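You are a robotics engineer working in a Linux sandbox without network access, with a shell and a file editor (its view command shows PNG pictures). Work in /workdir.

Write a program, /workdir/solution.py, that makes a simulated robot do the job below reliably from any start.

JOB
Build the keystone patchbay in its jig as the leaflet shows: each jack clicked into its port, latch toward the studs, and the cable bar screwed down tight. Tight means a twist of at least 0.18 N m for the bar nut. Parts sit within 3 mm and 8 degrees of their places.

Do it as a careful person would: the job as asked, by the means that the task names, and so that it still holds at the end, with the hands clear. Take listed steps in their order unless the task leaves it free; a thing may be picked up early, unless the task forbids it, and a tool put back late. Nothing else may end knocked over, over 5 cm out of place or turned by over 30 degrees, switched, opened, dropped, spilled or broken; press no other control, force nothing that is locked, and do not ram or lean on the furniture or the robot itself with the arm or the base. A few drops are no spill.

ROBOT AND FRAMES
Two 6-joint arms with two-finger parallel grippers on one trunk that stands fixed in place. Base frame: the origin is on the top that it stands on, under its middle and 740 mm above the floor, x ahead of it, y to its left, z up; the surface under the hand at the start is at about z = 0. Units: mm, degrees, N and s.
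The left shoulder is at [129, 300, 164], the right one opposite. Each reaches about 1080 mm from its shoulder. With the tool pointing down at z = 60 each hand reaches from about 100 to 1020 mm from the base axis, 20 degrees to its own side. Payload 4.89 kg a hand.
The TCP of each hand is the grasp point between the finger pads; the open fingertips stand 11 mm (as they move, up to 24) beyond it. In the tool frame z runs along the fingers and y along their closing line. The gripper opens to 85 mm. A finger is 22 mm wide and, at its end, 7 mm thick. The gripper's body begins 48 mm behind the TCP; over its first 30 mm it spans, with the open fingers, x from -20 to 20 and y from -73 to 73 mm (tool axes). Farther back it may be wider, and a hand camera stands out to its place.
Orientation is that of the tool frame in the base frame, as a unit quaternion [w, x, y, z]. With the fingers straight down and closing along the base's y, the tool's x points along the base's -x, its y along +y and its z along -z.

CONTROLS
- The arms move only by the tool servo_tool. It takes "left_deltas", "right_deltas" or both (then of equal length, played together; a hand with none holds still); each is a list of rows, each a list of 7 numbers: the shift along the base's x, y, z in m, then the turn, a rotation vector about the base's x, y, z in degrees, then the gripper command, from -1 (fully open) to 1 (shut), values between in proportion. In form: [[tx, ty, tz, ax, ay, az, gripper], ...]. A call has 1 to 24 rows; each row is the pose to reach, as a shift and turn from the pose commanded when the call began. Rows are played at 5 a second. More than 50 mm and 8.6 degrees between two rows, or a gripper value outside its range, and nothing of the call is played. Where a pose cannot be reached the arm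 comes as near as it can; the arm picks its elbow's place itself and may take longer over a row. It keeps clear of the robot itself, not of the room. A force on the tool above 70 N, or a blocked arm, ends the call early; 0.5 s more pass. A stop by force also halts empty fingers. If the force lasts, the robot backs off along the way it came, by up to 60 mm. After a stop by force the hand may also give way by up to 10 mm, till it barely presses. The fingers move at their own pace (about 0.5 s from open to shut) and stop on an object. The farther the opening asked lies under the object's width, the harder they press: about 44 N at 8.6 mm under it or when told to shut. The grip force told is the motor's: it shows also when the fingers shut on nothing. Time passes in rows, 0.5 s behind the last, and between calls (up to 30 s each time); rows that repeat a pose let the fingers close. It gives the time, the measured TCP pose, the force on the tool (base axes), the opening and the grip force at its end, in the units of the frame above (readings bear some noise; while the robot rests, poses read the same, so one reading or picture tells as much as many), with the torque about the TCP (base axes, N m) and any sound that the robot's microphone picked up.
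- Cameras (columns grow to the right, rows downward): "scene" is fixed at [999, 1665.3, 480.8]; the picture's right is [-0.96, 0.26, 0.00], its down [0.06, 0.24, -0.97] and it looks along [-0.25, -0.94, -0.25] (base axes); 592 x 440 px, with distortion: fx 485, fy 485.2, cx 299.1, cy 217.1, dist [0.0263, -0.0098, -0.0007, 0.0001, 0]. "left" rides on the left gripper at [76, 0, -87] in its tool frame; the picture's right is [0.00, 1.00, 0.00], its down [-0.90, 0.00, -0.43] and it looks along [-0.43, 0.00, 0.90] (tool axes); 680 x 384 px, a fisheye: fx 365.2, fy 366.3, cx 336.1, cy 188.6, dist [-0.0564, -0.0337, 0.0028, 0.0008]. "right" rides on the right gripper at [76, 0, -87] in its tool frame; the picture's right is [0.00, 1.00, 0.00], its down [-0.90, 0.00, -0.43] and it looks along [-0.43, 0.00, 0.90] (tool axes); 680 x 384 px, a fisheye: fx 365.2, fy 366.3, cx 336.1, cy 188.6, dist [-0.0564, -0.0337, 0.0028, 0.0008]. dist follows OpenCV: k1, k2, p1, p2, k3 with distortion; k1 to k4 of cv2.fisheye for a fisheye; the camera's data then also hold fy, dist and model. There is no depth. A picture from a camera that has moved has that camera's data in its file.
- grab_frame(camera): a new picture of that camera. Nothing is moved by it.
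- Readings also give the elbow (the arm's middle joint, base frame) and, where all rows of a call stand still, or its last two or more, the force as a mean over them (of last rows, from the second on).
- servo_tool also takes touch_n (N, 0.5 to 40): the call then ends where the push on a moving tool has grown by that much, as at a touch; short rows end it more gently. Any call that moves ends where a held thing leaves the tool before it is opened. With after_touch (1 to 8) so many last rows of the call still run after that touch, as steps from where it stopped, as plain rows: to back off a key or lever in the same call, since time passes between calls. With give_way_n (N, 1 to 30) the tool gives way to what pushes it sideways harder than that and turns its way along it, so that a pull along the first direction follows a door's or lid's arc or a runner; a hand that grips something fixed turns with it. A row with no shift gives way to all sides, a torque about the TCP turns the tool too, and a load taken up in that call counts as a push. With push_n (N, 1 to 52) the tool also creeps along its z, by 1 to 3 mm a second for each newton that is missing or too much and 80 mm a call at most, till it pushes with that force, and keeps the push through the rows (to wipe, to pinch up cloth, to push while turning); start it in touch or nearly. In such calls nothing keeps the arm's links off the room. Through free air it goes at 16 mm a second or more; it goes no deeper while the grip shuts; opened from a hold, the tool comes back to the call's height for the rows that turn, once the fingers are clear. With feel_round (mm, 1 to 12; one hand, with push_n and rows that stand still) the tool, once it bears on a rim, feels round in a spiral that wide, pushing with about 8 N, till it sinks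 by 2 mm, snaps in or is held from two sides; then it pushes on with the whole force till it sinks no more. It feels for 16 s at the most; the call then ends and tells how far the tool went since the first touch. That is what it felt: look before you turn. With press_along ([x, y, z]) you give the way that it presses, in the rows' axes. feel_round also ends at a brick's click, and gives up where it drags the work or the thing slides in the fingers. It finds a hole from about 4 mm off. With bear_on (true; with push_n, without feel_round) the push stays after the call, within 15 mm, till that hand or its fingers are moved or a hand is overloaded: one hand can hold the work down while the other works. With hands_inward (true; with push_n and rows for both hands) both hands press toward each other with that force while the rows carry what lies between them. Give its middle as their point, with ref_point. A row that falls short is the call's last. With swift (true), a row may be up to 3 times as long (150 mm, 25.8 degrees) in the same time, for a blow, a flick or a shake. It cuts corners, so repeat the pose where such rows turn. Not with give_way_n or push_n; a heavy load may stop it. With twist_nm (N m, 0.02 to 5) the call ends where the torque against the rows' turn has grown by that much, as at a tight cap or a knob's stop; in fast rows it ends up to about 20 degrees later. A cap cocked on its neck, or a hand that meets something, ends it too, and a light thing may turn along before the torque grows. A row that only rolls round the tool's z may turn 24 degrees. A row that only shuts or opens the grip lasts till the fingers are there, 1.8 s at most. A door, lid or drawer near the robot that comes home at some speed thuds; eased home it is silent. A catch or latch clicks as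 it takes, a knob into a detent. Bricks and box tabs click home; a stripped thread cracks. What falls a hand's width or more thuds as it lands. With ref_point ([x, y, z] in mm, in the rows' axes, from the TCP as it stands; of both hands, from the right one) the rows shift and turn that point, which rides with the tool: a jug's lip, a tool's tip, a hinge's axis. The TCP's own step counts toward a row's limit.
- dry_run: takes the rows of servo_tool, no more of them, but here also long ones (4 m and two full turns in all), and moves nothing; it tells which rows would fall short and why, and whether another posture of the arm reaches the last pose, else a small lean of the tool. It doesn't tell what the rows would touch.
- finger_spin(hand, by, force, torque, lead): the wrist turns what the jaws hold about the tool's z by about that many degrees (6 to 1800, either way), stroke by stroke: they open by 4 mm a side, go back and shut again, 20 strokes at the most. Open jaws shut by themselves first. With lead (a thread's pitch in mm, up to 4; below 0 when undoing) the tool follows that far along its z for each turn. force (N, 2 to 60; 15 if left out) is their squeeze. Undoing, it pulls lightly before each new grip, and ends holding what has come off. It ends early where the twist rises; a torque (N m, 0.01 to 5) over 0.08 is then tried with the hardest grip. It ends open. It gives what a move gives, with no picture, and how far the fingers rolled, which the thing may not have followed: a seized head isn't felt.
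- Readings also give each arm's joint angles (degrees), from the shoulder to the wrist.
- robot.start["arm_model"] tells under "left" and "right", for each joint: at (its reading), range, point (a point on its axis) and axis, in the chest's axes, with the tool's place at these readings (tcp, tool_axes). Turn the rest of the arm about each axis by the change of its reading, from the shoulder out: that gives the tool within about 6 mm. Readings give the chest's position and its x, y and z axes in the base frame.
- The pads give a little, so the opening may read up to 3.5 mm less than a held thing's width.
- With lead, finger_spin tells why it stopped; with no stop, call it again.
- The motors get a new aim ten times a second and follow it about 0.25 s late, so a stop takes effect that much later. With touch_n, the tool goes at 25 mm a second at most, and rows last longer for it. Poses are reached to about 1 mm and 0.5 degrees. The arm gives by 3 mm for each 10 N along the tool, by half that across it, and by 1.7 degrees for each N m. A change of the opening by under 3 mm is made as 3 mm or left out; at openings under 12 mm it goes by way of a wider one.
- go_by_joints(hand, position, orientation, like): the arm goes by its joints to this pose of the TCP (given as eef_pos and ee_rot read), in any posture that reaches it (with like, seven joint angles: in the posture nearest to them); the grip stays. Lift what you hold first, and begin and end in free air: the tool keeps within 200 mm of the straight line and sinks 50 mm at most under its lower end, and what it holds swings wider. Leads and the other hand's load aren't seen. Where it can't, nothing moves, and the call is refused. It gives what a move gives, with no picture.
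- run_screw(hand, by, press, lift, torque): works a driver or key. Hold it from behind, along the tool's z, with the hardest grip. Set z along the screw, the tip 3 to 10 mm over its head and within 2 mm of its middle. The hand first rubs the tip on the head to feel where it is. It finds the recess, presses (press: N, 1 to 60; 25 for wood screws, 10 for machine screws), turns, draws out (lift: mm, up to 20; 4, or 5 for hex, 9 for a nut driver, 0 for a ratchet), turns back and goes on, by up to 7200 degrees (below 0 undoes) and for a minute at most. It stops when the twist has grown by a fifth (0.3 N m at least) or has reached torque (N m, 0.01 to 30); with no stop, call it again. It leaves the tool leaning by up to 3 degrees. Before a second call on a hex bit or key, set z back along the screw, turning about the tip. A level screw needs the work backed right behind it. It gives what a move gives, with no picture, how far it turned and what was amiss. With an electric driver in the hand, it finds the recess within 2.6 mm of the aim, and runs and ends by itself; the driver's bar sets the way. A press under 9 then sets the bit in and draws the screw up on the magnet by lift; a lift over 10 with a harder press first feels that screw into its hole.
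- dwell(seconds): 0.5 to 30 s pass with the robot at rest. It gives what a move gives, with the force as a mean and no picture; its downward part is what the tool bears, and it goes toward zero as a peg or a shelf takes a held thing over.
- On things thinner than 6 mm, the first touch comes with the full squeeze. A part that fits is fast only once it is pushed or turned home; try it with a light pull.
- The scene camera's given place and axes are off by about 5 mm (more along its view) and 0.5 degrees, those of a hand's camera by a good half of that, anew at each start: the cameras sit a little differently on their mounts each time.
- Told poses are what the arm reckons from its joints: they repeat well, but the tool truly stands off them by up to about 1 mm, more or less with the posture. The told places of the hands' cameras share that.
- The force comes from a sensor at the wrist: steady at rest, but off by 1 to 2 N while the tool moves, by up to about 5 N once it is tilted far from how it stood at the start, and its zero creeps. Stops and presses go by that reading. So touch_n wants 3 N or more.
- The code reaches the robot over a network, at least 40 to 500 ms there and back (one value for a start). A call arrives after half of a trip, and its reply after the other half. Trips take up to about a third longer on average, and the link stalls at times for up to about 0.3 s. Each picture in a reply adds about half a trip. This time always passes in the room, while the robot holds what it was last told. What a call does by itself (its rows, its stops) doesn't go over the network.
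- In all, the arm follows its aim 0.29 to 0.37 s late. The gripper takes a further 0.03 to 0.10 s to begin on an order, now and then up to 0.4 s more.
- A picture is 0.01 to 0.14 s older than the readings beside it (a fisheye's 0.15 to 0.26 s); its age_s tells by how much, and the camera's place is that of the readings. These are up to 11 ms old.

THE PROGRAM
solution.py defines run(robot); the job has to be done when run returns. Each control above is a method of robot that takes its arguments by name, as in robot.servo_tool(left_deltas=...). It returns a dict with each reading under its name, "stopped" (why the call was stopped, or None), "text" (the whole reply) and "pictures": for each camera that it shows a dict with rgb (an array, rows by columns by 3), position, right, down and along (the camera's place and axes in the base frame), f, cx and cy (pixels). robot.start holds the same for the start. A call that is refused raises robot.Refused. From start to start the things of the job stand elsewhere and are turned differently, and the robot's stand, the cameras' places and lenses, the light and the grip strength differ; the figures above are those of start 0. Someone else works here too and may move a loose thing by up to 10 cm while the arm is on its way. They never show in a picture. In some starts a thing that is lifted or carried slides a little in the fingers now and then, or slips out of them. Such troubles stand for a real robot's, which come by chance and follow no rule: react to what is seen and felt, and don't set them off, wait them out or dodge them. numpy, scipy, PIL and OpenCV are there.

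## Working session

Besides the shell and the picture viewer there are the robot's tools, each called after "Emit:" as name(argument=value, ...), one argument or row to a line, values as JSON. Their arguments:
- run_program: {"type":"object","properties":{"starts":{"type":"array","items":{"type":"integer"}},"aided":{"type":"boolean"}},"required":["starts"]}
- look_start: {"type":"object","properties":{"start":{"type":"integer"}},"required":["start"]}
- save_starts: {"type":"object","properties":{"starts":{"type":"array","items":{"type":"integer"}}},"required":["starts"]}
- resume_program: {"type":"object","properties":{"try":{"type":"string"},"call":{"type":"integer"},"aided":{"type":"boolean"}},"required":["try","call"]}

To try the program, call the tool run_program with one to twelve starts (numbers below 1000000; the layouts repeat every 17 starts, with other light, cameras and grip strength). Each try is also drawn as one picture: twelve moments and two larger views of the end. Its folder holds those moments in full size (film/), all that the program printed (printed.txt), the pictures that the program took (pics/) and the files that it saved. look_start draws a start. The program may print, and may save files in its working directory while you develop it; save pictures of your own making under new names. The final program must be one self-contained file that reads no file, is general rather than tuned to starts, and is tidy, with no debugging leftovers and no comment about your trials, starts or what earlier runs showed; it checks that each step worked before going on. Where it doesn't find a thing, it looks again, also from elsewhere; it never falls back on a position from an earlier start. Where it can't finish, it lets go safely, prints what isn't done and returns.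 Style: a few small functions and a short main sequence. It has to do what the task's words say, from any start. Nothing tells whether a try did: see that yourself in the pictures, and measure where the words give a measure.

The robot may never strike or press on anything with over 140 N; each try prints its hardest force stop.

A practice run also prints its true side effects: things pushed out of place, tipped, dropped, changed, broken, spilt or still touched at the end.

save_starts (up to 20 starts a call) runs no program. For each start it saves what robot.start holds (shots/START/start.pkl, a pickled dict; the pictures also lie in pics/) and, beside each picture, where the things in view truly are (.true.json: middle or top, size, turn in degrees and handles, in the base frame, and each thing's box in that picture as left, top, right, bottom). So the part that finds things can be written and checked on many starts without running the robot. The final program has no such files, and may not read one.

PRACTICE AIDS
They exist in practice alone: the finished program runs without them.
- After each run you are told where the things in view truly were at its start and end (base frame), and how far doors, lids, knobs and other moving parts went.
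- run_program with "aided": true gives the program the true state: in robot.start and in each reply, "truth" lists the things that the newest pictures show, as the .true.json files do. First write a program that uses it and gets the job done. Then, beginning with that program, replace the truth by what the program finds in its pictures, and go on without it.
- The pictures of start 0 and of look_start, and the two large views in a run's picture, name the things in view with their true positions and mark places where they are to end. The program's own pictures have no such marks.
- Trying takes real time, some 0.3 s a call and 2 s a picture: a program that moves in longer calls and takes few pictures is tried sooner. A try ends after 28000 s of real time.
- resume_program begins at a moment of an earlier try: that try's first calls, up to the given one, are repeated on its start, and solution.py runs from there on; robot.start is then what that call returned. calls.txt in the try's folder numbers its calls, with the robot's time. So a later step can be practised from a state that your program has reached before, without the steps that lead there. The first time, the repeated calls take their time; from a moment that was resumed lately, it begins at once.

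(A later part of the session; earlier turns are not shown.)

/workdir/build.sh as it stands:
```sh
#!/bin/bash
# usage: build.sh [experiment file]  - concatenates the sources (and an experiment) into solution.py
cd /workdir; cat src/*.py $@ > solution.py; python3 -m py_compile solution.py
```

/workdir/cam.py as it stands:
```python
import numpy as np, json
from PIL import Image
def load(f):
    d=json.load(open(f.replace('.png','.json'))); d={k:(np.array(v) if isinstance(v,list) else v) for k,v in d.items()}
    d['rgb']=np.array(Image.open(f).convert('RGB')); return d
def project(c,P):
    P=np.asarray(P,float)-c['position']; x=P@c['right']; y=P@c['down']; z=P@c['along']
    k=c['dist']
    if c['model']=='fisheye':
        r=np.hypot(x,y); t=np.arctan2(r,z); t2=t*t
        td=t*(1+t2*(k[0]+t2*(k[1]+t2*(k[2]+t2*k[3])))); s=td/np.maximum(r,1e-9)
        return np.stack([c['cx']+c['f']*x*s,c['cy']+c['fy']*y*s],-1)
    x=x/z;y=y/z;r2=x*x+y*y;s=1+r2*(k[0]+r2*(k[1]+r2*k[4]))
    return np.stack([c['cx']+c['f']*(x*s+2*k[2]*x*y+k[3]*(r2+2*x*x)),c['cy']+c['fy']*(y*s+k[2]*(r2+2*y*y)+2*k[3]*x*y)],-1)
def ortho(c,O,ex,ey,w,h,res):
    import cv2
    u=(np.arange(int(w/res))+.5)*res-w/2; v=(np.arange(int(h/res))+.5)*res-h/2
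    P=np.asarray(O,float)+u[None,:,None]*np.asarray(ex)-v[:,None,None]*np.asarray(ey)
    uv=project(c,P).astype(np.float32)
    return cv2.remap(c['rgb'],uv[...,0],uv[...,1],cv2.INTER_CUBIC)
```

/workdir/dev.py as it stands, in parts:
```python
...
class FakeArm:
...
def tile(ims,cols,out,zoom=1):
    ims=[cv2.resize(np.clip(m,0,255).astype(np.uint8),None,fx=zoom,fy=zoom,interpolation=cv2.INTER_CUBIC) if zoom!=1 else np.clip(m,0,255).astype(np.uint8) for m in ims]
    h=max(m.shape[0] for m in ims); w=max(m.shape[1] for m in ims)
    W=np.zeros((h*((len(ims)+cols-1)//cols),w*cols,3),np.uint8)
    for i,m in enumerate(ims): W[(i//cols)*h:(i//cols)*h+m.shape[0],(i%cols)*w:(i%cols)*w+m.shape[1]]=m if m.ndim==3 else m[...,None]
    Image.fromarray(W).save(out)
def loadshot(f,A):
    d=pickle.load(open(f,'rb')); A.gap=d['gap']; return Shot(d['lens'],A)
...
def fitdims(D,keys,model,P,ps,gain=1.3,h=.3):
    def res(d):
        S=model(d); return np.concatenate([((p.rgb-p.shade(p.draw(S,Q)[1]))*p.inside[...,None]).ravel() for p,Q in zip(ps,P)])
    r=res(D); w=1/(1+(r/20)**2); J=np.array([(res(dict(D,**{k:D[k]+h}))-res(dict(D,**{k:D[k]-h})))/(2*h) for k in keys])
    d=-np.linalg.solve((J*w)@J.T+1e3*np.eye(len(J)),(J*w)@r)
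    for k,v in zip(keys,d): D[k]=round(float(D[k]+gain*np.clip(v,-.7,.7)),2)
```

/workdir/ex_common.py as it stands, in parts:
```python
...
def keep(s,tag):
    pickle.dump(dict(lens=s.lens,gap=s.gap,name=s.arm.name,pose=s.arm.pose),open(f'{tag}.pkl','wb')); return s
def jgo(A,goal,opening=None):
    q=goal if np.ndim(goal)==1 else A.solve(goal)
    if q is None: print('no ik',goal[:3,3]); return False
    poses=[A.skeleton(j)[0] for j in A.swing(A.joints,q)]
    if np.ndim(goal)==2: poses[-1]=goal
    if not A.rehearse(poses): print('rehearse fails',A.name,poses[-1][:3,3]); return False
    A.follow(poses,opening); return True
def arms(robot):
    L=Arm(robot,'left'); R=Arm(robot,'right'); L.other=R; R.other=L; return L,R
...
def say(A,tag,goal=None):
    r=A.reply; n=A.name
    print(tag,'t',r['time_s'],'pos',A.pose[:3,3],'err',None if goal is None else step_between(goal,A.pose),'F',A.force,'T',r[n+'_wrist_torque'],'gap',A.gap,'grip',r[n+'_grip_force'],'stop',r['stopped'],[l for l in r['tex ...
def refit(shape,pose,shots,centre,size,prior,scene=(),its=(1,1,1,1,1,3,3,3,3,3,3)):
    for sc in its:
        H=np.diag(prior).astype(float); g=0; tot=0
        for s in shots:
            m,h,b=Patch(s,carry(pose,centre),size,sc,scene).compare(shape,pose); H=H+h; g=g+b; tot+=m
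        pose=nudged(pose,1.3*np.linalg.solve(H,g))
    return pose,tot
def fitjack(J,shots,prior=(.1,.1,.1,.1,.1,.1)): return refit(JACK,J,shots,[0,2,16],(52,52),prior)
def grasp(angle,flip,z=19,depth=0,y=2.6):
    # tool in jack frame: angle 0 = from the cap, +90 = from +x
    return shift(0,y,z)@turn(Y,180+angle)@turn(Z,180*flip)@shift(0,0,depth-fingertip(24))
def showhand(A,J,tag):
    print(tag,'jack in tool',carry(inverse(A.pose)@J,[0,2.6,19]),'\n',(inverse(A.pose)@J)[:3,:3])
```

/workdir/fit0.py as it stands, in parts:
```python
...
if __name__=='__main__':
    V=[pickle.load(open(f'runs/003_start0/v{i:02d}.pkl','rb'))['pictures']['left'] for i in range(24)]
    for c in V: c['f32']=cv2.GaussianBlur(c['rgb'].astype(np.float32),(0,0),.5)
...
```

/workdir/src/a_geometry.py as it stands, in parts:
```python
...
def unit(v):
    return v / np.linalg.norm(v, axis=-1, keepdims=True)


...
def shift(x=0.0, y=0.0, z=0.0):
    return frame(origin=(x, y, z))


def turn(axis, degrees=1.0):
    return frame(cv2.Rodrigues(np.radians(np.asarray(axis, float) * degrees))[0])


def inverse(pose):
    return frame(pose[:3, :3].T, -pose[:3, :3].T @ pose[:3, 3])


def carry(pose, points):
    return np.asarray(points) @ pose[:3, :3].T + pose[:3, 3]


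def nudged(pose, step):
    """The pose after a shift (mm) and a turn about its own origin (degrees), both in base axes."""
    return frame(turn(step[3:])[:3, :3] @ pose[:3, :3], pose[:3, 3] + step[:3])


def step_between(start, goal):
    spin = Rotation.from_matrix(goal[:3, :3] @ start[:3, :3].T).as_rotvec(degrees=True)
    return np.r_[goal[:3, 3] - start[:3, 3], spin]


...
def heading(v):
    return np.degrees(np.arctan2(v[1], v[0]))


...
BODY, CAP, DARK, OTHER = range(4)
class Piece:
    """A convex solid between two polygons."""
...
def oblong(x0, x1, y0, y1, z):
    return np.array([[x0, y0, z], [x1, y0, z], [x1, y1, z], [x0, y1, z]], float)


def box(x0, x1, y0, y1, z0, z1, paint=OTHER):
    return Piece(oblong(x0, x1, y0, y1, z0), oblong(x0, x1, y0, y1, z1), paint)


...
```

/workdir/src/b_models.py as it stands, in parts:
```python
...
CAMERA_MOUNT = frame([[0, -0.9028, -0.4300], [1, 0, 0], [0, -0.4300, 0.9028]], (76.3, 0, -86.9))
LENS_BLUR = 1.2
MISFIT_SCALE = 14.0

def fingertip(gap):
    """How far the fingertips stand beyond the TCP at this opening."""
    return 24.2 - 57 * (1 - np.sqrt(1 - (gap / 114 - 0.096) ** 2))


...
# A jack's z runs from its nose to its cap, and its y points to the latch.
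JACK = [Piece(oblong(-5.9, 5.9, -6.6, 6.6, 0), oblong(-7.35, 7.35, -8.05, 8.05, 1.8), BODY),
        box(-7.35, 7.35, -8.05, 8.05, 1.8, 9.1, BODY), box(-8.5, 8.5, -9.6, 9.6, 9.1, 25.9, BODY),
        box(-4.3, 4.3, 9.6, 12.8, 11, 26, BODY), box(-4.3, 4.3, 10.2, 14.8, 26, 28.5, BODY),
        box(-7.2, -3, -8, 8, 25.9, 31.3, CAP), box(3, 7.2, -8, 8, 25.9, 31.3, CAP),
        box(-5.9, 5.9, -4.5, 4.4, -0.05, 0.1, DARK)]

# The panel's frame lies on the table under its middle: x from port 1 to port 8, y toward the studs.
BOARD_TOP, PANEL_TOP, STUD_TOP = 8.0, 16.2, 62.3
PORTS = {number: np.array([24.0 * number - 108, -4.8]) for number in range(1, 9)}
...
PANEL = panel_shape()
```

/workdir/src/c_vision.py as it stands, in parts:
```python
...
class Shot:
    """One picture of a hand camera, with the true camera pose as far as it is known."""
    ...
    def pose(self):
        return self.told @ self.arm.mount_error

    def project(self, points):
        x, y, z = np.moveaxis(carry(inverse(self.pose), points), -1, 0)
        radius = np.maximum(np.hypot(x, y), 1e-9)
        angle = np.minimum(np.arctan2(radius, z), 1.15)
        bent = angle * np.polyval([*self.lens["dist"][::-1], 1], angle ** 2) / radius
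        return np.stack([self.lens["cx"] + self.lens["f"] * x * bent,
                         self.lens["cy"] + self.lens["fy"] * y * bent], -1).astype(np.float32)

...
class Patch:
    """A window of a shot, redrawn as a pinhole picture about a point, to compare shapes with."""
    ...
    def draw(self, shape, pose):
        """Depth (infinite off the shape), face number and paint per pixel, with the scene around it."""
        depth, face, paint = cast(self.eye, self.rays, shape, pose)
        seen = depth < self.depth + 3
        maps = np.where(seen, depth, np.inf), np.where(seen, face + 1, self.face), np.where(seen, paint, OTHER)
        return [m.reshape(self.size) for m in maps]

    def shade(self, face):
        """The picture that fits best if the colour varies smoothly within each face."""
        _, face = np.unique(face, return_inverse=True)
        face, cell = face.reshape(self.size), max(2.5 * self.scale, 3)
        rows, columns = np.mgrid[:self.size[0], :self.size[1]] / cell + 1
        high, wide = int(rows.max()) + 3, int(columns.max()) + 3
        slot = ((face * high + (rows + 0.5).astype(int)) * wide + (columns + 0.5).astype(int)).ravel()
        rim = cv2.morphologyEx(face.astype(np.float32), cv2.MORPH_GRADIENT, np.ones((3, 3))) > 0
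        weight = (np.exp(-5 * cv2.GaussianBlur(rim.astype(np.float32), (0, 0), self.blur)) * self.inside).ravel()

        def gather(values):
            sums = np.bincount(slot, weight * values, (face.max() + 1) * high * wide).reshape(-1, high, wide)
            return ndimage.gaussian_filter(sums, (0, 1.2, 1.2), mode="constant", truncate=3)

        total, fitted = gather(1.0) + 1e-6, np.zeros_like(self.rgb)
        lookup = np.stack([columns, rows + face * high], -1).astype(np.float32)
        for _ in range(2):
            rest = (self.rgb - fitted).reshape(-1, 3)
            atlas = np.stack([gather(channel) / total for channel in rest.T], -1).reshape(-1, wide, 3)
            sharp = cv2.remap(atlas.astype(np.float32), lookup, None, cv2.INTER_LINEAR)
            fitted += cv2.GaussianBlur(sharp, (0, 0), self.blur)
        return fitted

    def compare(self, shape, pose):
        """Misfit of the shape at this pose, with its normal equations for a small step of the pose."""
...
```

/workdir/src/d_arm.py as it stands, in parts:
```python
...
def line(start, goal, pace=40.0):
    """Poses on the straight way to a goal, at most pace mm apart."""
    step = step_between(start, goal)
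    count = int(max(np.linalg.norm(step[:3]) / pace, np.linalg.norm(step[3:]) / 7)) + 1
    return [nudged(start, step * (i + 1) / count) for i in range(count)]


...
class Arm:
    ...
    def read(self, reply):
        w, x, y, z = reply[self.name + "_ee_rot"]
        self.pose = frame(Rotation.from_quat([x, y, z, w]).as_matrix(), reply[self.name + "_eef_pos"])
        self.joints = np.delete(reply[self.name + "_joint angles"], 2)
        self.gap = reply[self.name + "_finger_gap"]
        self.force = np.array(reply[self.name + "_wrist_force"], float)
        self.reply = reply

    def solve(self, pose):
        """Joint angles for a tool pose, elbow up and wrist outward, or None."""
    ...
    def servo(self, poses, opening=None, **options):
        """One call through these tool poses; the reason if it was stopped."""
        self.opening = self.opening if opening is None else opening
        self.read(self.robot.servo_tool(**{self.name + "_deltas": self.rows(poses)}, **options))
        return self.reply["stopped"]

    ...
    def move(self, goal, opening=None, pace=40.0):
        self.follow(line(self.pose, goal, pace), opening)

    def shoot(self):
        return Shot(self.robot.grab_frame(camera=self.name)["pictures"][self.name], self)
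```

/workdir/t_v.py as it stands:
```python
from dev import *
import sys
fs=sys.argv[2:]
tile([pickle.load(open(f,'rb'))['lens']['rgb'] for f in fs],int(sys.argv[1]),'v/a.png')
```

```bash
cd /workdir && cat runs/008_start0/printed.txt | grep -v "np.float64" | cut -c1-400 | head -90; python3 t_v.py 2 runs/008_start0/a[1-4].pkl
```

```text
above t 9.8 pos [412.  389.4  39.5] err [-0.58  0.27 -0.27 -0.04  0.11 -0.44] F [0.2 0.5 0.2] T [-0.07, 0.04, 0.02] gap 25.2 grip 0.1 stop None []
touch t 12.6 pos [413.6 389.1  31.8] err None F [0.3 0.6 0.9] T [-0.11, 0.03, 0.04] gap 25.2 grip 0.0 stop stopped in row 11 (left hand): the force on the tool changed by as much as was asked; the commanded pose now lies on the row's line, as far along as the tool got []
time_s: 12.6
left_eef_pos: [413.6, 389.1, 31.8]
left_ee_rot: [-0.001, -0.384, 0.924, 0.0]
left_wrist_force: [0.3, 0.6, 0.9]
left_wrist_torque: [-0.11, 0.03, 0.04]
left_finger_gap: 25.2
left_grip_force: 0.0
left_joint angles: [-17.2, -0.6, 0.0, 144.1, 143.4, 90.0, 27.9]
left_elbow: [58.1, 412.1, 588.9]
right_eef_pos: [508.9, -570.9, 324.8]
right_ee_rot: [-0.001, 0.302, 0.953, -0.003]
right_wrist_force: [-0.1, 0.4, 0.0]
right_wrist_torque: [-0.05, -0.01, 0.0]
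right_finger_gap: 85.2
right_grip_force: 0.1
right_joint angles: [-34.8, -5.0, 0.0, 98.0, 93.0, 90.3, 0.3]
right_elbow: [34.0, -393.1, 587.1]
left joints allow a turn about the tool's z of: [200.0, -140.0]
chest position: [0.0, -0.0, 164.0]
chest axes: [[1.0, 0.0, 0.0], [0.0, 1.0, 0.0], [0.0, 0.0, 1.0]]
stopped in row 11 (left hand): the force on the tool changed by as much as was asked; the commanded pose now lies on the row's line, as far along as the tool got
dwell t 13.7 pos [413.6 389.1  31.8] err None F [0.4 0.1 0.8] T [-0.04, 0.03, 0.03] gap 25.2 grip 0.1 stop None []
press t 15.0 pos [413.6 389.1  31.8] err None F [-1.4  0.1  6.5] T [-0.13, 0.01, 0.04] gap 25.2 grip 0.1 stop None []
press t 16.2 pos [413.7 389.   31.7] err None F [-2.7 -0.8 12.6] T [-0.08, 0.09, 0.03] gap 25.2 grip 1.3 stop None []
back t 17.3 pos [412.3 389.3  35.6] err [-0.28  0.17 -4.17 -0.04  0.11  0.13] F [ 0.3 -0.2  0.1] T [0.02, 0.03, 0.03] gap 25.2 grip 0.0 stop None []
above t 21.0 pos [412.2 388.9  34.6] err [-0.38 -0.23 -0.05 -0.17 -0.19 -0.33] F [0.5 0.  1.1] T [-0.03, 0.06, 0.02] gap 60.0 grip 0.0 stop None []
touch t 23.6 pos [413.2 388.5  27.1] err None F [ 0.4 -0.8  1. ] T [0.08, 0.07, 0.05] gap 60.0 grip 0.1 stop stopped in row 10 (left hand): the force on the tool changed by as much as was asked; the commanded pose now lies on the row's line, as far along as the tool got []

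dwell t 24.7 pos [413.2 388.5  27.1] err None F [ 0.1 -0.3  0.8] T [0.0, 0.04, 0.05] gap 60.0 grip 0.1 stop None []
press t 26.1 pos [413.3 388.3  26.9] err None F [-1.4 -1.2  6.5] T [0.0, 0.05, 0.05] gap 60.4 grip 1.1 stop None []
press t 27.4 pos [413.3 388.3  26.7] err None F [-4.1 -4.5 12.4] T [0.03, 0.08, 0.06] gap 60.9 grip 2.8 stop None []
back t 28.4 pos [412.6 389.8  30.7] err [ 0.02  0.67 -3.95 -0.19  0.17  0.18] F [0.2 0.6 0.2] T [-0.1, 0.01, -0.01] gap 60.0 grip 0.1 stop None []
[[  0.77  -0.46  -0.44 384.25]
 [ -0.4   -0.89   0.23 548.14]
 [ -0.5    0.    -0.87  36.5 ]
 [  0.     0.     0.     1.  ]] [-27.34  10.17 130.84 122.62 114.13 129.13]
lowest 12.27056793618219
(array([[  0.  ,  -0.46,   0.89, 359.45],
       [ -0.  ,  -0.89,  -0.46, 564.05],
       [  1.  ,   0.  ,  -0.  ,  16.48],
       [  0.  ,   0.  ,   0.  ,   1.  ]]), np.float32(694.70966))
down t 38.5 pos [384.4 548.2  36.3] err [ 0.15  0.06 -0.2   0.19 -0.46 -0.01] F [0.7 0.9 1.2] T [-0.15, -0.01, 0.06] gap 42.0 grip 0.0 stop None []
closed t 40.0 pos [384.4 548.3  36.4] err [ 0.15  0.16 -0.1  -0.24  0.25  0.03] F [0.4 0.4 1.5] T [-0.11, -0.06, 0.05] gap 24.8 grip 43.5 stop None []
up t 41.4 pos [384.4 547.7 106.6] err None F [0.3 0.8 0.9] T [-0.13, -0.03, 0.05] gap 24.8 grip 43.5 stop None []
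1809.7222
held jack in tool [-4.11  0.48 29.41] 
 [[-0.47  0.02  0.88]
 [ 0.    1.   -0.02]
 [-0.88 -0.01 -0.47]]
[[ -0.5    0.     0.87 -16.02]
 [  0.     1.     0.    -2.6 ]
 [ -0.87   0.    -0.5   32.57]
 [  0.     0.     0.     1.  ]]
held jack in tool [-3.99  1.31 30.18] 
 [[-0.47  0.02  0.88]
 [ 0.01  1.   -0.02]
 [-0.88 -0.   -0.47]]
set t 54.3 pos [431.9 403.2  40.6] err [-0.26  0.   -3.9  -0.03  0.08  0.02] F [ 1.5 -1.3  2.1] T [0.2, -0.12, -0.21] gap 24.8 grip 43.6 stop None []
open t 56.0 pos [432.  403.1  40.6] err None F [ 1.7 -1.1  2.1] T [0.2, -0.1, -0.19] gap 41.7 grip 0.0 stop None []
[[  0.87  -0.5    0.   412.58]
 [  0.5    0.87   0.   389.13]
 [  0.     0.     1.     8.  ]
 [  0.     0.     0.     1.  ]]
(array([[  0.92,  -0.39,  -0.04, 412.88],
       [  0.4 ,   0.92,  -0.01, 391.39],
       [  0.04,  -0.01,   1.  ,   7.62],
       [  0.  ,   0.  ,   0.  ,   1.  ]]), np.float32(719.0356))
```

View /workdir/v/a.png

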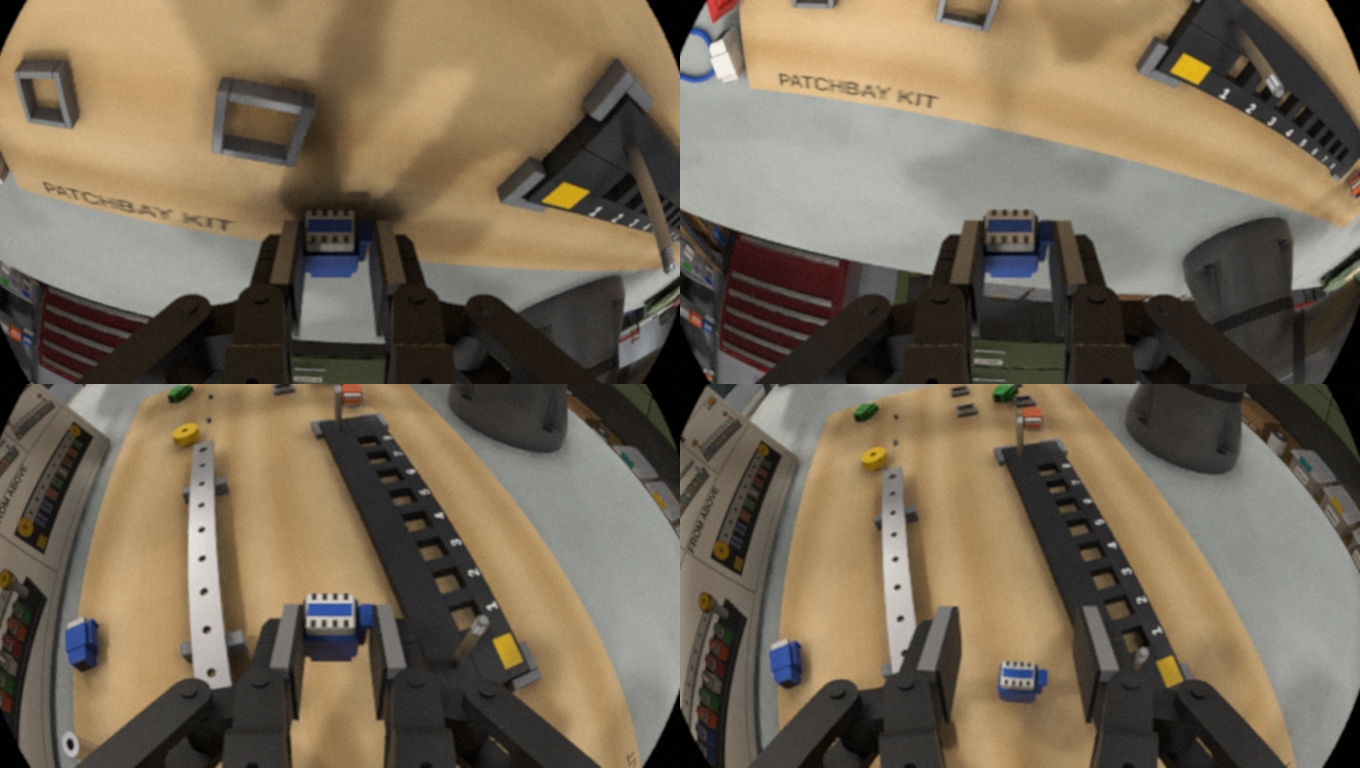

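```bash
cd /workdir && cat >> dev.py <<'E'
def outline(p,S,J,gain=1.3,z=2):
    f=p.draw(S,J)[1]; im=cv2.resize(np.clip(p.rgb*gain,0,255),None,fx=z,fy=z,interpolation=cv2.INTER_CUBIC)
    f=cv2.resize(cv2.medianBlur(f.astype(np.float32),3),None,fx=z,fy=z,interpolation=cv2.INTER_NEAREST)
    e=np.zeros(f.shape,bool); e[1:]|=f[1:]!=f[:-1]; e[:,1:]|=f[:,1:]!=f[:,:-1]; im[e]=im[e]*.4+np.array([0,255,0])*.6; return im
def big(im,z=2): return cv2.resize(np.clip(im,0,255),None,fx=z,fy=z,interpolation=cv2.INTER_CUBIC)
E
cat > t1.py <<'E'
from dev import *
A=FakeArm(); A.mount_error=nudged(np.eye(4),np.array([-.57,.9,.6,-.35,.17,-.45]))
G=shift(0,2.6,18.5)@turn(Y,240)@shift(0,0,.5-fingertip(24))
ims=[]
for k in (1,3):
    s=loadshot(f'runs/008_start0/a{k}.pkl',A); J=s.tool@inverse(G); p=Patch(s,carry(J,[0,2,16]),(50,44),4)
    ims+=[big(p.rgb*1.4),outline(p,JACK,J,1.4),big(128+2*(p.rgb-p.shade(p.draw(JACK,J)[1])))]
    v=unit(carry(J,[0,2,16])-s.pose[:3,3])
    print([round(float(p.compare(JACK,shift(*v*d)@J)[0])) for d in range(-8,14,2)])
tile(ims,3,'v/a.png')
E
python3 t1.py
```

```text
[1445, 1436, 1420, 1398, 1370, 1346, 1328, 1325, 1335, 1353, 1368]
[2112, 2086, 2051, 1991, 1937, 1906, 1902, 1941, 1985, 2037, 2072]
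```

View /workdir/v/a.png

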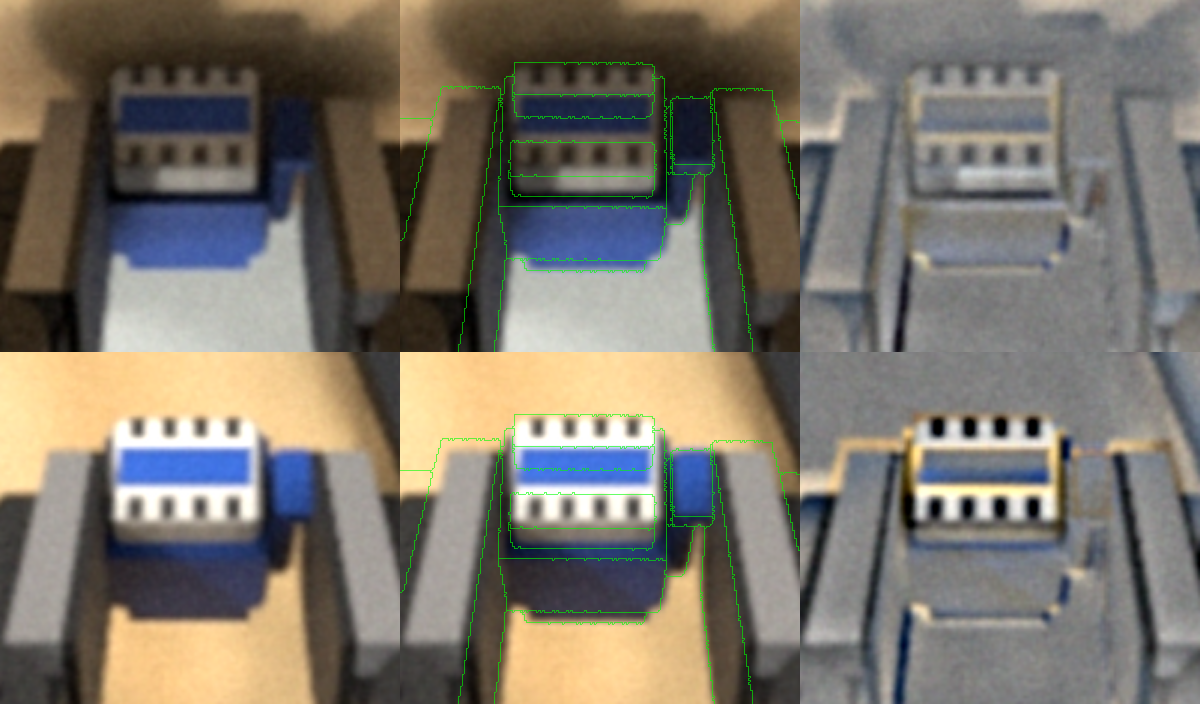

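```bash
cd /workdir && python3 - <<'E'
import re
s=open('src/c_vision.py').read()
s=s.replace('''        total, fitted = gather(1.0) + 1e-6, np.zeros_like(self.rgb)
''','''        light = self.rgb ** GAMMA
        total, fitted = gather(1.0) + 1e-6, np.zeros_like(light)
''').replace("rest = (self.rgb - fitted).reshape(-1, 3)","rest = (light - fitted).reshape(-1, 3)").replace('''        return fitted
''','''        return np.maximum(fitted, 1) ** (1 / GAMMA)
''')
open('src/c_vision.py','w').write(s)
s=open('src/b_models.py').read()
s=s.replace("LENS_BLUR = 1.2\n","LENS_BLUR, GAMMA = 1.2, 2.2\n")
open('src/b_models.py','w').write(s)
E
cat > t1.py <<'E'
import dev
from dev import *
A=FakeArm(); A.mount_error,P=pickle.load(open('cal0.pkl','rb'))
# edge profile across the panel's long edge, in raw pixels
s=loadshot('runs/007_start0/c4.pkl',A)
for y0,xs in ((27,np.arange(-70,-30,.25)),):
    pts=[]
    for x in xs:
        u=s.project(carry(P,np.array([[x,y0,16.2]])))[0]; c=int(round(u[0])); 
        if abs(u[0]-c)<.15:
            for r in range(int(u[1])-7,int(u[1])+8): pts.append((r-u[1],s.rgb[r,c,0]))
    pts=np.array(pts)
    from scipy.optimize import least_squares
    from scipy.special import erf
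    for g in (1,1.5,2.2):
        f=lambda p:((p[0]**g+(p[1]**g-p[0]**g)*.5*(1+erf((pts[:,0]-p[2])/p[3]/2**.5)))**(1/g)-pts[:,1])
        r=least_squares(f,[180,50,0,1.2]); print(g,r.x,np.sqrt(np.mean(r.fun**2)))
s=loadshot('runs/007_start0/j4.pkl',A) if 0 else loadshot('runs/008_start0/a4.pkl',A)
print(s.rgb[222:236,262:268,0].mean(1)); print(s.rgb[250,272:292,0])
E
python3 t1.py
```

```text
1 [123.81  49.41  -0.79   1.89] 5.407894214744262
1.5 [123.97  49.5   -1.05   1.87] 5.373642001550035
2.2 [124.19  49.62  -1.39   1.85] 5.331586936599192
[148.67 128.5  122.83 122.67 122.   123.17 124.5  123.33 122.5  123.   120.5  121.   123.17 122.33]
[ 60.  60.  61.  60.  59.  60.  63.  68.  98. 145. 180. 191. 192. 190. 185. 182. 182. 182. 182. 181.]
```

```bash
cd /workdir && cat > t_jack.py <<'E'
import dev,sys
from dev import *
dev.GAMMA=float(sys.argv[1]); dev.LENS_BLUR=float(sys.argv[2])
A=FakeArm(); A.mount_error,P=pickle.load(open('cal0.pkl','rb'))
shots=[loadshot(f,A) for f in sorted(glob.glob('runs/007_start0/j*.pkl'))]
A.gap=85; shots+=[Shot(pickle.load(open(f'runs/003_start0/v{i:02d}.pkl','rb'))['pictures']['left'],A) for i in range(0,12,2)]
D=dict(bx=8.5,nx=7.3,ny=8.1,ch=1.5,cz=1.8,nz=9,by=9.6,bz=26,cx=7,cy=8,top=31.3,lx=4.3,l0=12.8,l1=12.8,lt=2.7,lz0=11,lz1=26,ty=14.8,tz=28.5,sx=5.9,sy0=-4.5,sy1=4.4,px=2.4,py=7.2,k0=4,kw=.85,kp=3.6)
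def jack(d):
    g=type('o',(),d); r=lambda x,a,b,z: oblong(-x,x,a,b,z)
    return [Piece(r(g.nx-g.ch,-g.ny+g.ch,g.ny-g.ch,0),r(g.nx,-g.ny,g.ny,g.cz)),Piece(r(g.nx,-g.ny,g.ny,g.cz),r(g.nx,-g.ny,g.ny,g.nz)),
      box(-g.bx,g.bx,-g.by,g.by,g.nz,g.bz),box(-g.cx,g.cx,-g.cy,g.cy,g.bz,g.top),box(-g.px,g.px,-g.py,g.py,g.bz,g.top+.1),
      Piece(r(g.lx,g.l0-g.lt,g.l0,g.lz0),r(g.lx,g.l1-g.lt,g.l1,g.lz1)),box(-g.lx,g.lx,g.l1-g.lt,g.ty,g.lz1,g.tz),box(-g.sx,g.sx,g.sy0,g.sy1,-.05,.1)]+\
      [box(*sorted([s*g.k0,s*(g.cx-.3)]),k*g.kp-g.kw,k*g.kp+g.kw,g.top-.2,g.top+.1) for s in (-1,1) for k in (-1.5,-.5,.5,1.5)]
J=shift(358.7,564.37,16.3)@turn(Z,-27.5)@turn(Y,90)@turn(Z,180)
def patches(sc): return [p for p in (Patch(s,carry(J,[0,2,16]),(48,48),sc) for s in shots) if p.inside.mean()>.9 and p.range<200]
for it in range(3,25):
    ps=patches(1 if it<4 else 3); S=jack(D); H=0;g=0;tot=0
    for p in ps: m,h,b=p.compare(S,J); H=H+h; g=g+b; tot+=m
    J=nudged(J,1.3*np.linalg.solve(H+np.diag([0,0,0,1e4,1e4,0])+.1*np.eye(6),g))
    if it>8 and it%3==0: fitdims(D,list(D),jack,[J]*len(ps),ps)
print(sys.argv[1:],len(ps),round(tot),J[:3,3],J[:3,0],heading(J[:3,2])); print(D)
S=jack(D); ps=patches(4)[:12]
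tile([m for p in ps for m in (p.rgb*1.3,128+2*(p.rgb-p.shade(p.draw(S,J)[1])))],6,f'v/a{sys.argv[1]}_{sys.argv[2]}.png')
E
export OMP_NUM_THREADS=1 OPENBLAS_NUM_THREADS=1; (python3 t_jack.py 1 1.2; python3 t_jack.py 1 0.9) & (python3 t_jack.py 2.2 1.2; python3 t_jack.py 2.2 0.9); wait
```

```text
['1', '1.2'] 13 8346 [358.65 564.43  16.06] [0. 0. 1.] -27.204226504017765
{'bx': 8.02, 'nx': 7.2, 'ny': 8.05, 'ch': 1.58, 'cz': 1.69, 'nz': 9.37, 'by': 9.66, 'bz': 26.13, 'cx': 6.84, 'cy': 8.01, 'top': 31.23, 'lx': 4.34, 'l0': 12.93, 'l1': 13.01, 'lt': 2.75, 'lz0': 10.88, 'lz1': 26.1, 'ty': 14.86, 'tz': 28.54, 'sx': 5.97, 'sy0': -4.55, 'sy1': 4.53, 'px': 2.34, 'py': 7.51, 'k0': 3.85, 'kw': 0.85, 'kp': 3.38}
['2.2', '1.2'] 13 8752 [358.58 564.51  16.09] [0.01 0.   1.  ] -27.21094783563839
{'bx': 8.24, 'nx': 7.4, 'ny': 8.07, 'ch': 1.46, 'cz': 1.74, 'nz': 9.32, 'by': 9.65, 'bz': 26.4, 'cx': 6.86, 'cy': 7.9, 'top': 31.19, 'lx': 4.37, 'l0': 13.1, 'l1': 13.11, 'lt': 2.88, 'lz0': 10.86, 'lz1': 26.09, 'ty': 15.01, 'tz': 28.77, 'sx': 6.38, 'sy0': -4.71, 'sy1': 4.72, 'px': 2.55, 'py': 8.84, 'k0': 3.63, 'kw': 1.16, 'kp': 3.53}
['1', '0.9'] 13 8481 [358.67 564.43  16.08] [ 0. -0.  1.] -27.217020362876198
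{'bx': 8.01, 'nx': 7.21, 'ny': 8.03, 'ch': 1.52, 'cz': 1.61, 'nz': 9.37, 'by': 9.65, 'bz': 26.11, 'cx': 6.84, 'cy': 8.01, 'top': 31.21, 'lx': 4.33, 'l0': 12.93, 'l1': 13.01, 'lt': 2.76, 'lz0': 10.86, 'lz1': 26.06, 'ty': 14.84, 'tz': 28.5, 'sx': 5.96, 'sy0': -4.53, 'sy1': 4.5, 'px': 2.34, 'py': 7.51, 'k0': 3.74, 'kw': 0.96, 'kp': 3.58}
['2.2', '0.9'] 13 8778 [358.63 564.47  16.1 ] [ 0.01 -0.    1.  ] -27.233598782331224
{'bx': 8.2, 'nx': 7.38, 'ny': 8.06, 'ch': 1.43, 'cz': 1.72, 'nz': 9.28, 'by': 9.64, 'bz': 26.3, 'cx': 6.87, 'cy': 7.89, 'top': 31.15, 'lx': 4.37, 'l0': 13.03, 'l1': 13.08, 'lt': 2.84, 'lz0': 10.85, 'lz1': 26.09, 'ty': 14.97, 'tz': 28.65, 'sx': 6.3, 'sy0': -4.69, 'sy1': 4.69, 'px': 2.57, 'py': 8.43, 'k0': 3.64, 'kw': 1.08, 'kp': 3.6}
```

```bash
cd /workdir && python3 - <<'E'
s=open('src/c_vision.py').read()
s=s.replace('''        light = self.rgb ** GAMMA
        total, fitted = gather(1.0) + 1e-6, np.zeros_like(light)
''','''        total, fitted = gather(1.0) + 1e-6, np.zeros_like(self.rgb)
''').replace("rest = (light - fitted).reshape(-1, 3)","rest = (self.rgb - fitted).reshape(-1, 3)").replace('''        return np.maximum(fitted, 1) ** (1 / GAMMA)
''','''        return fitted
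''')
open('src/c_vision.py','w').write(s)
s=open('src/b_models.py').read()
s=s.replace("LENS_BLUR, GAMMA = 1.2, 2.2\n","LENS_BLUR = 1.2\n")
a=s.index("JACK = ["); b=s.index("# The panel's frame")
s=s[:a]+'''JACK = [Piece(oblong(-5.7, 5.7, -6.5, 6.5, 0), oblong(-7.2, 7.2, -8.05, 8.05, 1.7), BODY),
        box(-7.2, 7.2, -8.05, 8.05, 1.7, 9.3, BODY), box(-8.1, 8.1, -9.65, 9.65, 9.3, 26.1, BODY),
        box(-4.3, 4.3, 10.2, 13, 10.9, 26.1, BODY), box(-4.3, 4.3, 10.2, 14.9, 26.1, 28.5, BODY),
        box(-6.85, 6.85, -8, 8, 26.1, 31.2, CAP), box(-2.35, 2.35, -7.5, 7.5, 31, 31.3, BODY),
        box(-6, 6, -4.5, 4.5, -0.05, 0.1, DARK),
        *(box(x - 1.35, x + 1.35, y - 0.85, y + 0.85, 31, 31.3) for x in (-5.2, 5.2) for y in (-5.3, -1.8, 1.8, 5.3))]

'''+s[b:]
open('src/b_models.py','w').write(s)
E
cat > t1.py <<'E'
from dev import *
import dev
A=FakeArm(); A.mount_error=nudged(np.eye(4),np.array([-.57,.9,.6,-.35,.17,-.45]))
G=shift(0,2.6,18.5)@turn(Y,240)@shift(0,0,.5-fingertip(24))
ims=[]
for k in (1,3):
    s=loadshot(f'runs/008_start0/a{k}.pkl',A); J=s.tool@inverse(G); p=Patch(s,carry(J,[0,2,16]),(50,44),4)
    v=unit(carry(J,[0,2,16])-s.pose[:3,3])
    print([round(float(p.compare(JACK,shift(*v*d)@J)[0])) for d in range(-8,14,2)])
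# finger dims
D=dict(t=0,hw=11,th=6.5,g=0,x=0,y=0,back=7,th2=13,L=37.5)
shots=[loadshot(f'runs/008_start0/a{k}.pkl',A) for k in (0,3,4)]+[loadshot(f'runs/007_start0/c{k}.pkl',A) for k in (0,3)]
dev.finger_shape=lambda gap:[]
def fm(d,gap):
    tip,half=fingertip(gap)+d['t'],gap/2+d['g']
    return [box(-d['hw']+d['x'],d['hw']+d['x'],*sorted(d['y']+sd*np.array([half+a,half+th])),tip-d['L'],tip-bk) for sd in (-1,1) for a,th,bk in ((0,d['th'],0),(d['th'],d['th2'],d['back']))]
ps=[Patch(s,carry(s.tool,[0,sd*(s.gap/2+3),fingertip(s.gap)-8]),(36,40),3) for s in shots for sd in (-1,1)]; ss=[s for s in shots for sd in (-1,1)]
keys=['t','hw','th','g','y','back','th2']
for it in range(8):
    res=lambda d:np.concatenate([((p.rgb-p.shade(p.draw(fm(d,s.gap),s.tool)[1]))*p.inside[...,None]).ravel() for p,s in zip(ps,ss)])
    r=res(D); w=1/(1+(r/20)**2); J=np.array([(res(dict(D,**{k:D[k]+.3}))-res(dict(D,**{k:D[k]-.3})))/.6 for k in keys])
    d=-np.linalg.solve((J*w)@J.T+1e3*np.eye(len(J)),(J*w)@r)
    for k,v in zip(keys,d): D[k]=round(float(D[k]+1.5*v),2)
print(D)
tile([outline(p,fm(D,s.gap),s.tool,1.5) for p,s in zip(ps,ss)],5,'v/a.png')
E
python3 t1.py
cat > ex4.py <<'E'
def run(robot):
    L,R=arms(robot); P=shift(298.1,375.8,0)@turn(Z,-134.7)
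    L.mount_error=nudged(np.eye(4),np.array([-.57,.9,.6,-.35,.17,-.45])); L.opening=42
    S=shift(412.9,391.4,8)@turn(Z,24)
    port=P@shift(*PORTS[1],PANEL_TOP)
    L.move(shift(0,0,100)@L.pose)
    for flip in (0,1):
        G=grasp(0,flip,17); print(L.solve(S@G),L.solve(port@G))
    G=grasp(0,1,17)
    g=S@G; jgo(L,shift(0,0,120)@g); L.move(shift(0,0,45)@g); s=keep(L.shoot(),'b0'); S,m=fitjack(S,[s],[.1,.1,1e4,1e4,1e4,.1]); print(S,m); g=S@G
    # repeatability
    aim=L.pose; base=shift(0,0,50)@g
    rng=np.random.default_rng(0); L.move(base); L.read(robot.dwell(seconds=1)); aim=L.pose.copy()
    for i,d in enumerate([(20,0,0),(-20,0,0),(0,20,0),(0,-20,0),(0,0,30),(0,0,-30),(.5,0,0),(.5,0,0),(.5,0,0),(-.5,0,0),(-.5,0,0),(-.5,0,0),(0,.5,0),(0,.5,0),(0,-.5,0),(0,-.5,0),(0,0,-5),(0,0,-5),(0,0,10)]):
        aim=shift(*d)@aim; row=[d[0]/1e3,d[1]/1e3,d[2]/1e3,0,0,0,1-42/42.5]
        L.read(robot.servo_tool(left_deltas=[row]*(1 if i%2 else 2))); e1=step_between(aim,L.pose); L.read(robot.dwell(seconds=1)); print(d,e1,step_between(aim,L.pose))
    L.move(shift(0,0,30)@g); L.servo(line(L.pose,g,3),touch_n=4); say(L,'down',g)
    L.servo([L.pose]*4,0); say(L,'closed',g); s=keep(L.shoot(),'b1'); H0=inverse(L.pose)@S
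    showhand(L,S,'expected'); Jh,m=fitjack(S,[s],[.1,.1,1e4,.1,.1,.1]); showhand(L,Jh,'held'); H=inverse(L.pose)@Jh
    L.move(shift(0,0,80)@L.pose); t=port@inverse(H)
    jgo(L,shift(0,0,80)@t); L.move(shift(0,0,25)@t); say(L,'hover',shift(0,0,25)@t); s=keep(L.shoot(),'b2')
    Jh,m=fitjack(L.pose@H,[s]); showhand(L,Jh,'held')
    P2,m=refit(PANEL,P,[s],[*PORTS[1]+(20,0),16],(100,80),[.1,.1,1e6,1e7,1e7,.1],[(JACK,L.pose@H),([box(-300,300,-100,200,0,8)],P)]); print(step_between(P,P2))
    port=P2@shift(*PORTS[1],PANEL_TOP); t=port@inverse(H)
    L.move(shift(0,0,3)@t,pace=10); say(L,'near',shift(0,0,3)@t); L.move(shift(0,0,3)@t); say(L,'near',shift(0,0,3)@t); keep(L.shoot(),'b3')
    L.servo(line(L.pose,shift(0,0,-12)@t,1),touch_n=4); say(L,'touch',t); keep(L.shoot(),'b4')
    for i in range(8):
        L.servo([shift(0,0,-1)@L.pose,shift(0,0,-2)@L.pose,shift(0,0,-2)@L.pose]); say(L,'press',t); print(L.reply['text'].split('\n')[20:])
        if L.force[2]>42: break
    keep(L.shoot(),'b5')
    L.servo([shift(0,0,.3*L.force[2])@L.pose]*2); say(L,'unload',t)
    L.servo([shift(0,0,2)@L.pose]*3); say(L,'pull',t)
    L.servo([shift(0,0,-2)@L.pose]*3); say(L,'back',t)
    L.servo([L.pose]*4,36); L.move(shift(0,0,50)@L.pose); s=keep(L.shoot(),'b6'); print(inverse(P2)@fitjack(port@shift(0,0,-8),[s])[0])
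E
./build.sh ex_common.py ex4.py
```

```text
[1241, 1215, 1192, 1180, 1174, 1182, 1202, 1240, 1279, 1314, 1351]
[1771, 1720, 1685, 1656, 1636, 1647, 1702, 1788, 1873, 1952, 2021]
{'t': 1.0, 'hw': 11.8, 'th': 5.57, 'g': 0.57, 'x': 0, 'y': 0.43, 'back': 6.6, 'th2': 10.36, 'L': 37.5}
```

Emit:
resume_program(
  try="runs/008_start0",
  call=41,
  aided=true,
)

```text
start 0: the program crashed; ended at 117 s after 45 calls; force stops 0; side effects: none; picture: runs/009_start0/film.png
truly, at the start (base frame, mm): spacer tube middle [469.0, 469.0, 25.0], turned -79.0 degrees; spacer tube middle [534.0, 310.0, 25.0], turned -91.0 degrees; cable bar middle [390.0, 284.0, 23.0], turned -135.0 degrees; panel jack middle [372.0, 555.0, 17.0], turned -169.0 degrees; panel jack middle [488.0, 252.0, 17.0], turned 98.0 degrees; panel jack middle [583.0, 533.0, 17.0], turned -146.0 degrees; panel jack middle [219.0, 56.0, 17.0], turned 55.0 degrees; panel jack middle [499.0, 678.0, 9.0], turned 4.0 degrees; panel jack middle [529.0, 639.0, 13.0], turned 45.0 degrees; panel jack middle [163.0, 263.0, 17.0], turned -110.0 degrees; panel jack middle [120.0, 207.0, 18.0], turned -83.0 degrees; bar nut middle [293.0, 158.0, 16.0], turned -115.0 degrees; bar nut middle [61.0, 75.0, 8.0], turned -117.0 degrees; patchbay leaflet middle [535.0, 99.0, 133.0], turned -136.0 degrees; keystone panel middle [298.0, 376.0, 35.0], turned -135.0 degrees; patchbay kit board middle [348.0, 327.0, 10.0], turned -135.0 degrees
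truly, at the end (base frame, mm): spacer tube middle [469.0, 469.0, 25.0], turned -79.0 degrees; spacer tube middle [534.0, 310.0, 25.0], turned -91.0 degrees; cable bar middle [390.0, 284.0, 23.0], turned -135.0 degrees; panel jack middle [413.0, 394.0, 24.0], turned 26.0 degrees; panel jack middle [488.0, 252.0, 17.0], turned 98.0 degrees; panel jack middle [583.0, 533.0, 17.0], turned -146.0 degrees; panel jack middle [499.0, 678.0, 9.0], turned 4.0 degrees; panel jack middle [529.0, 640.0, 13.0], turned 45.0 degrees; panel jack middle [163.0, 263.0, 17.0], turned -110.0 degrees; panel jack middle [120.0, 207.0, 18.0], turned -83.0 degrees; bar nut middle [61.0, 75.0, 8.0], turned -117.0 degrees; patchbay kit board middle [348.0, 327.0, 10.0], turned -135.0 degrees; keystone panel middle [298.0, 376.0, 35.0], turned -135.0 degrees; patchbay leaflet middle [535.0, 99.0, 133.0], turned -136.0 degrees; white network lead middle [616.0, 700.0, 3.0]; blue network lead middle [567.0, 749.0, 3.0]
.26]
 [  0.    -0.     1.     8.  ]
 [  0.     0.     0.     1.  ]] 566.60016
(20, 0, 0) [-9.1   1.4   0.2  -0.06 -0.36 -0.1 ] [-9.1   1.4   0.2  -0.16 -0.49 -0.1 ]
(-20, 0, 0) [-8.7   0.9  -0.1  -0.14 -0.6   0.02] [-8.5   0.9   0.   -0.16 -0.49  0.02]
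(0, 20, 0) [-9.7   1.1   0.   -0.16 -0.49  0.02] [-9.6   1.1   0.   -0.16 -0.49  0.02]
(0, -20, 0) [-9.3   0.7  -0.1  -0.17 -0.38 -0.1 ] [-8.9   1.1  -0.1  -0.53 -0.31  0.  ]
(0, 0, 30) [-9.3   1.1  -0.1  -0.53 -0.31  0.  ] [-9.2   1.1  -0.2  -0.53 -0.31  0.  ]
(0, 0, -30) [-9.    1.1   0.2  -0.53 -0.31  0.  ] [-9.1   1.1   0.3  -0.53 -0.31  0.  ]
(0.5, 0, 0) [-9.6   1.1   0.3  -0.53 -0.31  0.  ] [-9.6   1.1   0.3  -0.53 -0.31  0.  ]
(0.5, 0, 0) [-9.    1.1   0.2  -0.53 -0.31  0.  ] [-9.    1.1   0.2  -0.53 -0.31  0.  ]
(0.5, 0, 0) [-9.5   1.1   0.2  -0.53 -0.31  0.  ] [-9.5   1.1   0.2  -0.53 -0.31  0.  ]
(-0.5, 0, 0) [-9.    1.1   0.2  -0.53 -0.31  0.  ] [-9.    1.1   0.2  -0.53 -0.31  0.  ]
(-0.5, 0, 0) [-8.5   1.1   0.2  -0.53 -0.31  0.  ] [-8.5   1.1   0.2  -0.53 -0.31  0.  ]
(-0.5, 0, 0) [-8.8   1.3   0.   -0.53 -0.31  0.  ] [-8.8   1.3   0.   -0.53 -0.31  0.  ]
(0, 0.5, 0) [-8.8   0.8   0.   -0.53 -0.31  0.  ] [-8.8   0.8   0.   -0.53 -0.31  0.  ]
(0, 0.5, 0) [-8.9   1.2   0.2  -0.53 -0.31  0.  ] [-8.9   1.1   0.1  -0.53 -0.31  0.  ]
(0, -0.5, 0) [-8.9   1.6   0.1  -0.53 -0.31  0.  ] [-8.9   1.6   0.1  -0.53 -0.31  0.  ]
(0, -0.5, 0) [-9.2   1.1   0.1  -0.53 -0.31  0.  ] [-9.2   1.1   0.1  -0.53 -0.31  0.  ]
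(0, 0, -5) [-8.9   1.4   0.4  -0.53 -0.31  0.  ] [-8.9   1.4   0.4  -0.53 -0.31  0.  ]
(0, 0, -5) [-8.9   1.6   0.   -0.53 -0.31  0.  ] [-9.    1.5   0.   -0.53 -0.31  0.  ]
(0, 0, 10) [-9.3   1.1  -0.5  -0.53 -0.31  0.  ] [-9.3   1.1  -0.5  -0.53 -0.31  0.  ]
Traceback (most recent call last):
  File "solution.py", line 518, in run
    L.move(shift(0,0,30)@g); L.servo(line(L.pose,g,3),touch_n=4); say(L,'down',g)
    ~~~~~~^^^^^^^^^^^^^^^^^
  File "solution.py", line 463, in move
    self.follow(line(self.pose, goal, pace), opening)
    ~~~~~~~~~~~^^^^^^^^^^^^^^^^^^^^^^^^^^^^^^^^^^^^^^
  File "solution.py", line 460, in follow
    raise Trouble(f"the {self.name} arm did not get through: {stopped or 'it fell short'}")
<run_path>.Trouble: the left arm did not get through: it fell short
```

```bash
cd /workdir && head -12 runs/009_start0/printed.txt; python3 -c "
import pickle;print(pickle.load(open('shots/0/start.pkl','rb'))['arm_model']['left']['range'])"; tail -8 runs/009_start0/calls.txt; ls runs/009_start0
```

```text
[-18.06  -3.95 143.24 139.29  90.     5.94] [ -30.21  -15.92  150.2   134.28   90.   -164.91]
None [-30.21 -15.92 150.2  134.28  90.    15.09]
no ik [411.84 393.78 168.82]
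[[  0.9   -0.43  -0.   413.41]
 [  0.43   0.9   -0.   391.26]
 [  0.    -0.     1.     8.  ]
 [  0.     0.     0.     1.  ]] 566.60016
(20, 0, 0) [-9.1   1.4   0.2  -0.06 -0.36 -0.1 ] [-9.1   1.4   0.2  -0.16 -0.49 -0.1 ]
(-20, 0, 0) [-8.7   0.9  -0.1  -0.14 -0.6   0.02] [-8.5   0.9   0.   -0.16 -0.49  0.02]
(0, 20, 0) [-9.7   1.1   0.   -0.16 -0.49  0.02] [-9.6   1.1   0.   -0.16 -0.49  0.02]
(0, -20, 0) [-9.3   0.7  -0.1  -0.17 -0.38 -0.1 ] [-8.9   1.1  -0.1  -0.53 -0.31  0.  ]
(0, 0, 30) [-9.3   1.1  -0.1  -0.53 -0.31  0.  ] [-9.2   1.1  -0.2  -0.53 -0.31  0.  ]
[[-170.0, 170.0], [-95.0, 112.0], [0.0, 0.0], [2.0, 164.0], [-66.0, 273.0], [-170.0, 170.0], [-175.0, 175.0]]
79 108.6 s dwell
80 109.7 s servo_tool
81 111.2 s dwell
82 112.1 s servo_tool
83 113.6 s dwell
84 114.7 s servo_tool
85 116.3 s dwell
86 117.1 s servo_tool
b0.pkl
calls.txt
film
film.png
pics
printed.txt
solution.py
```

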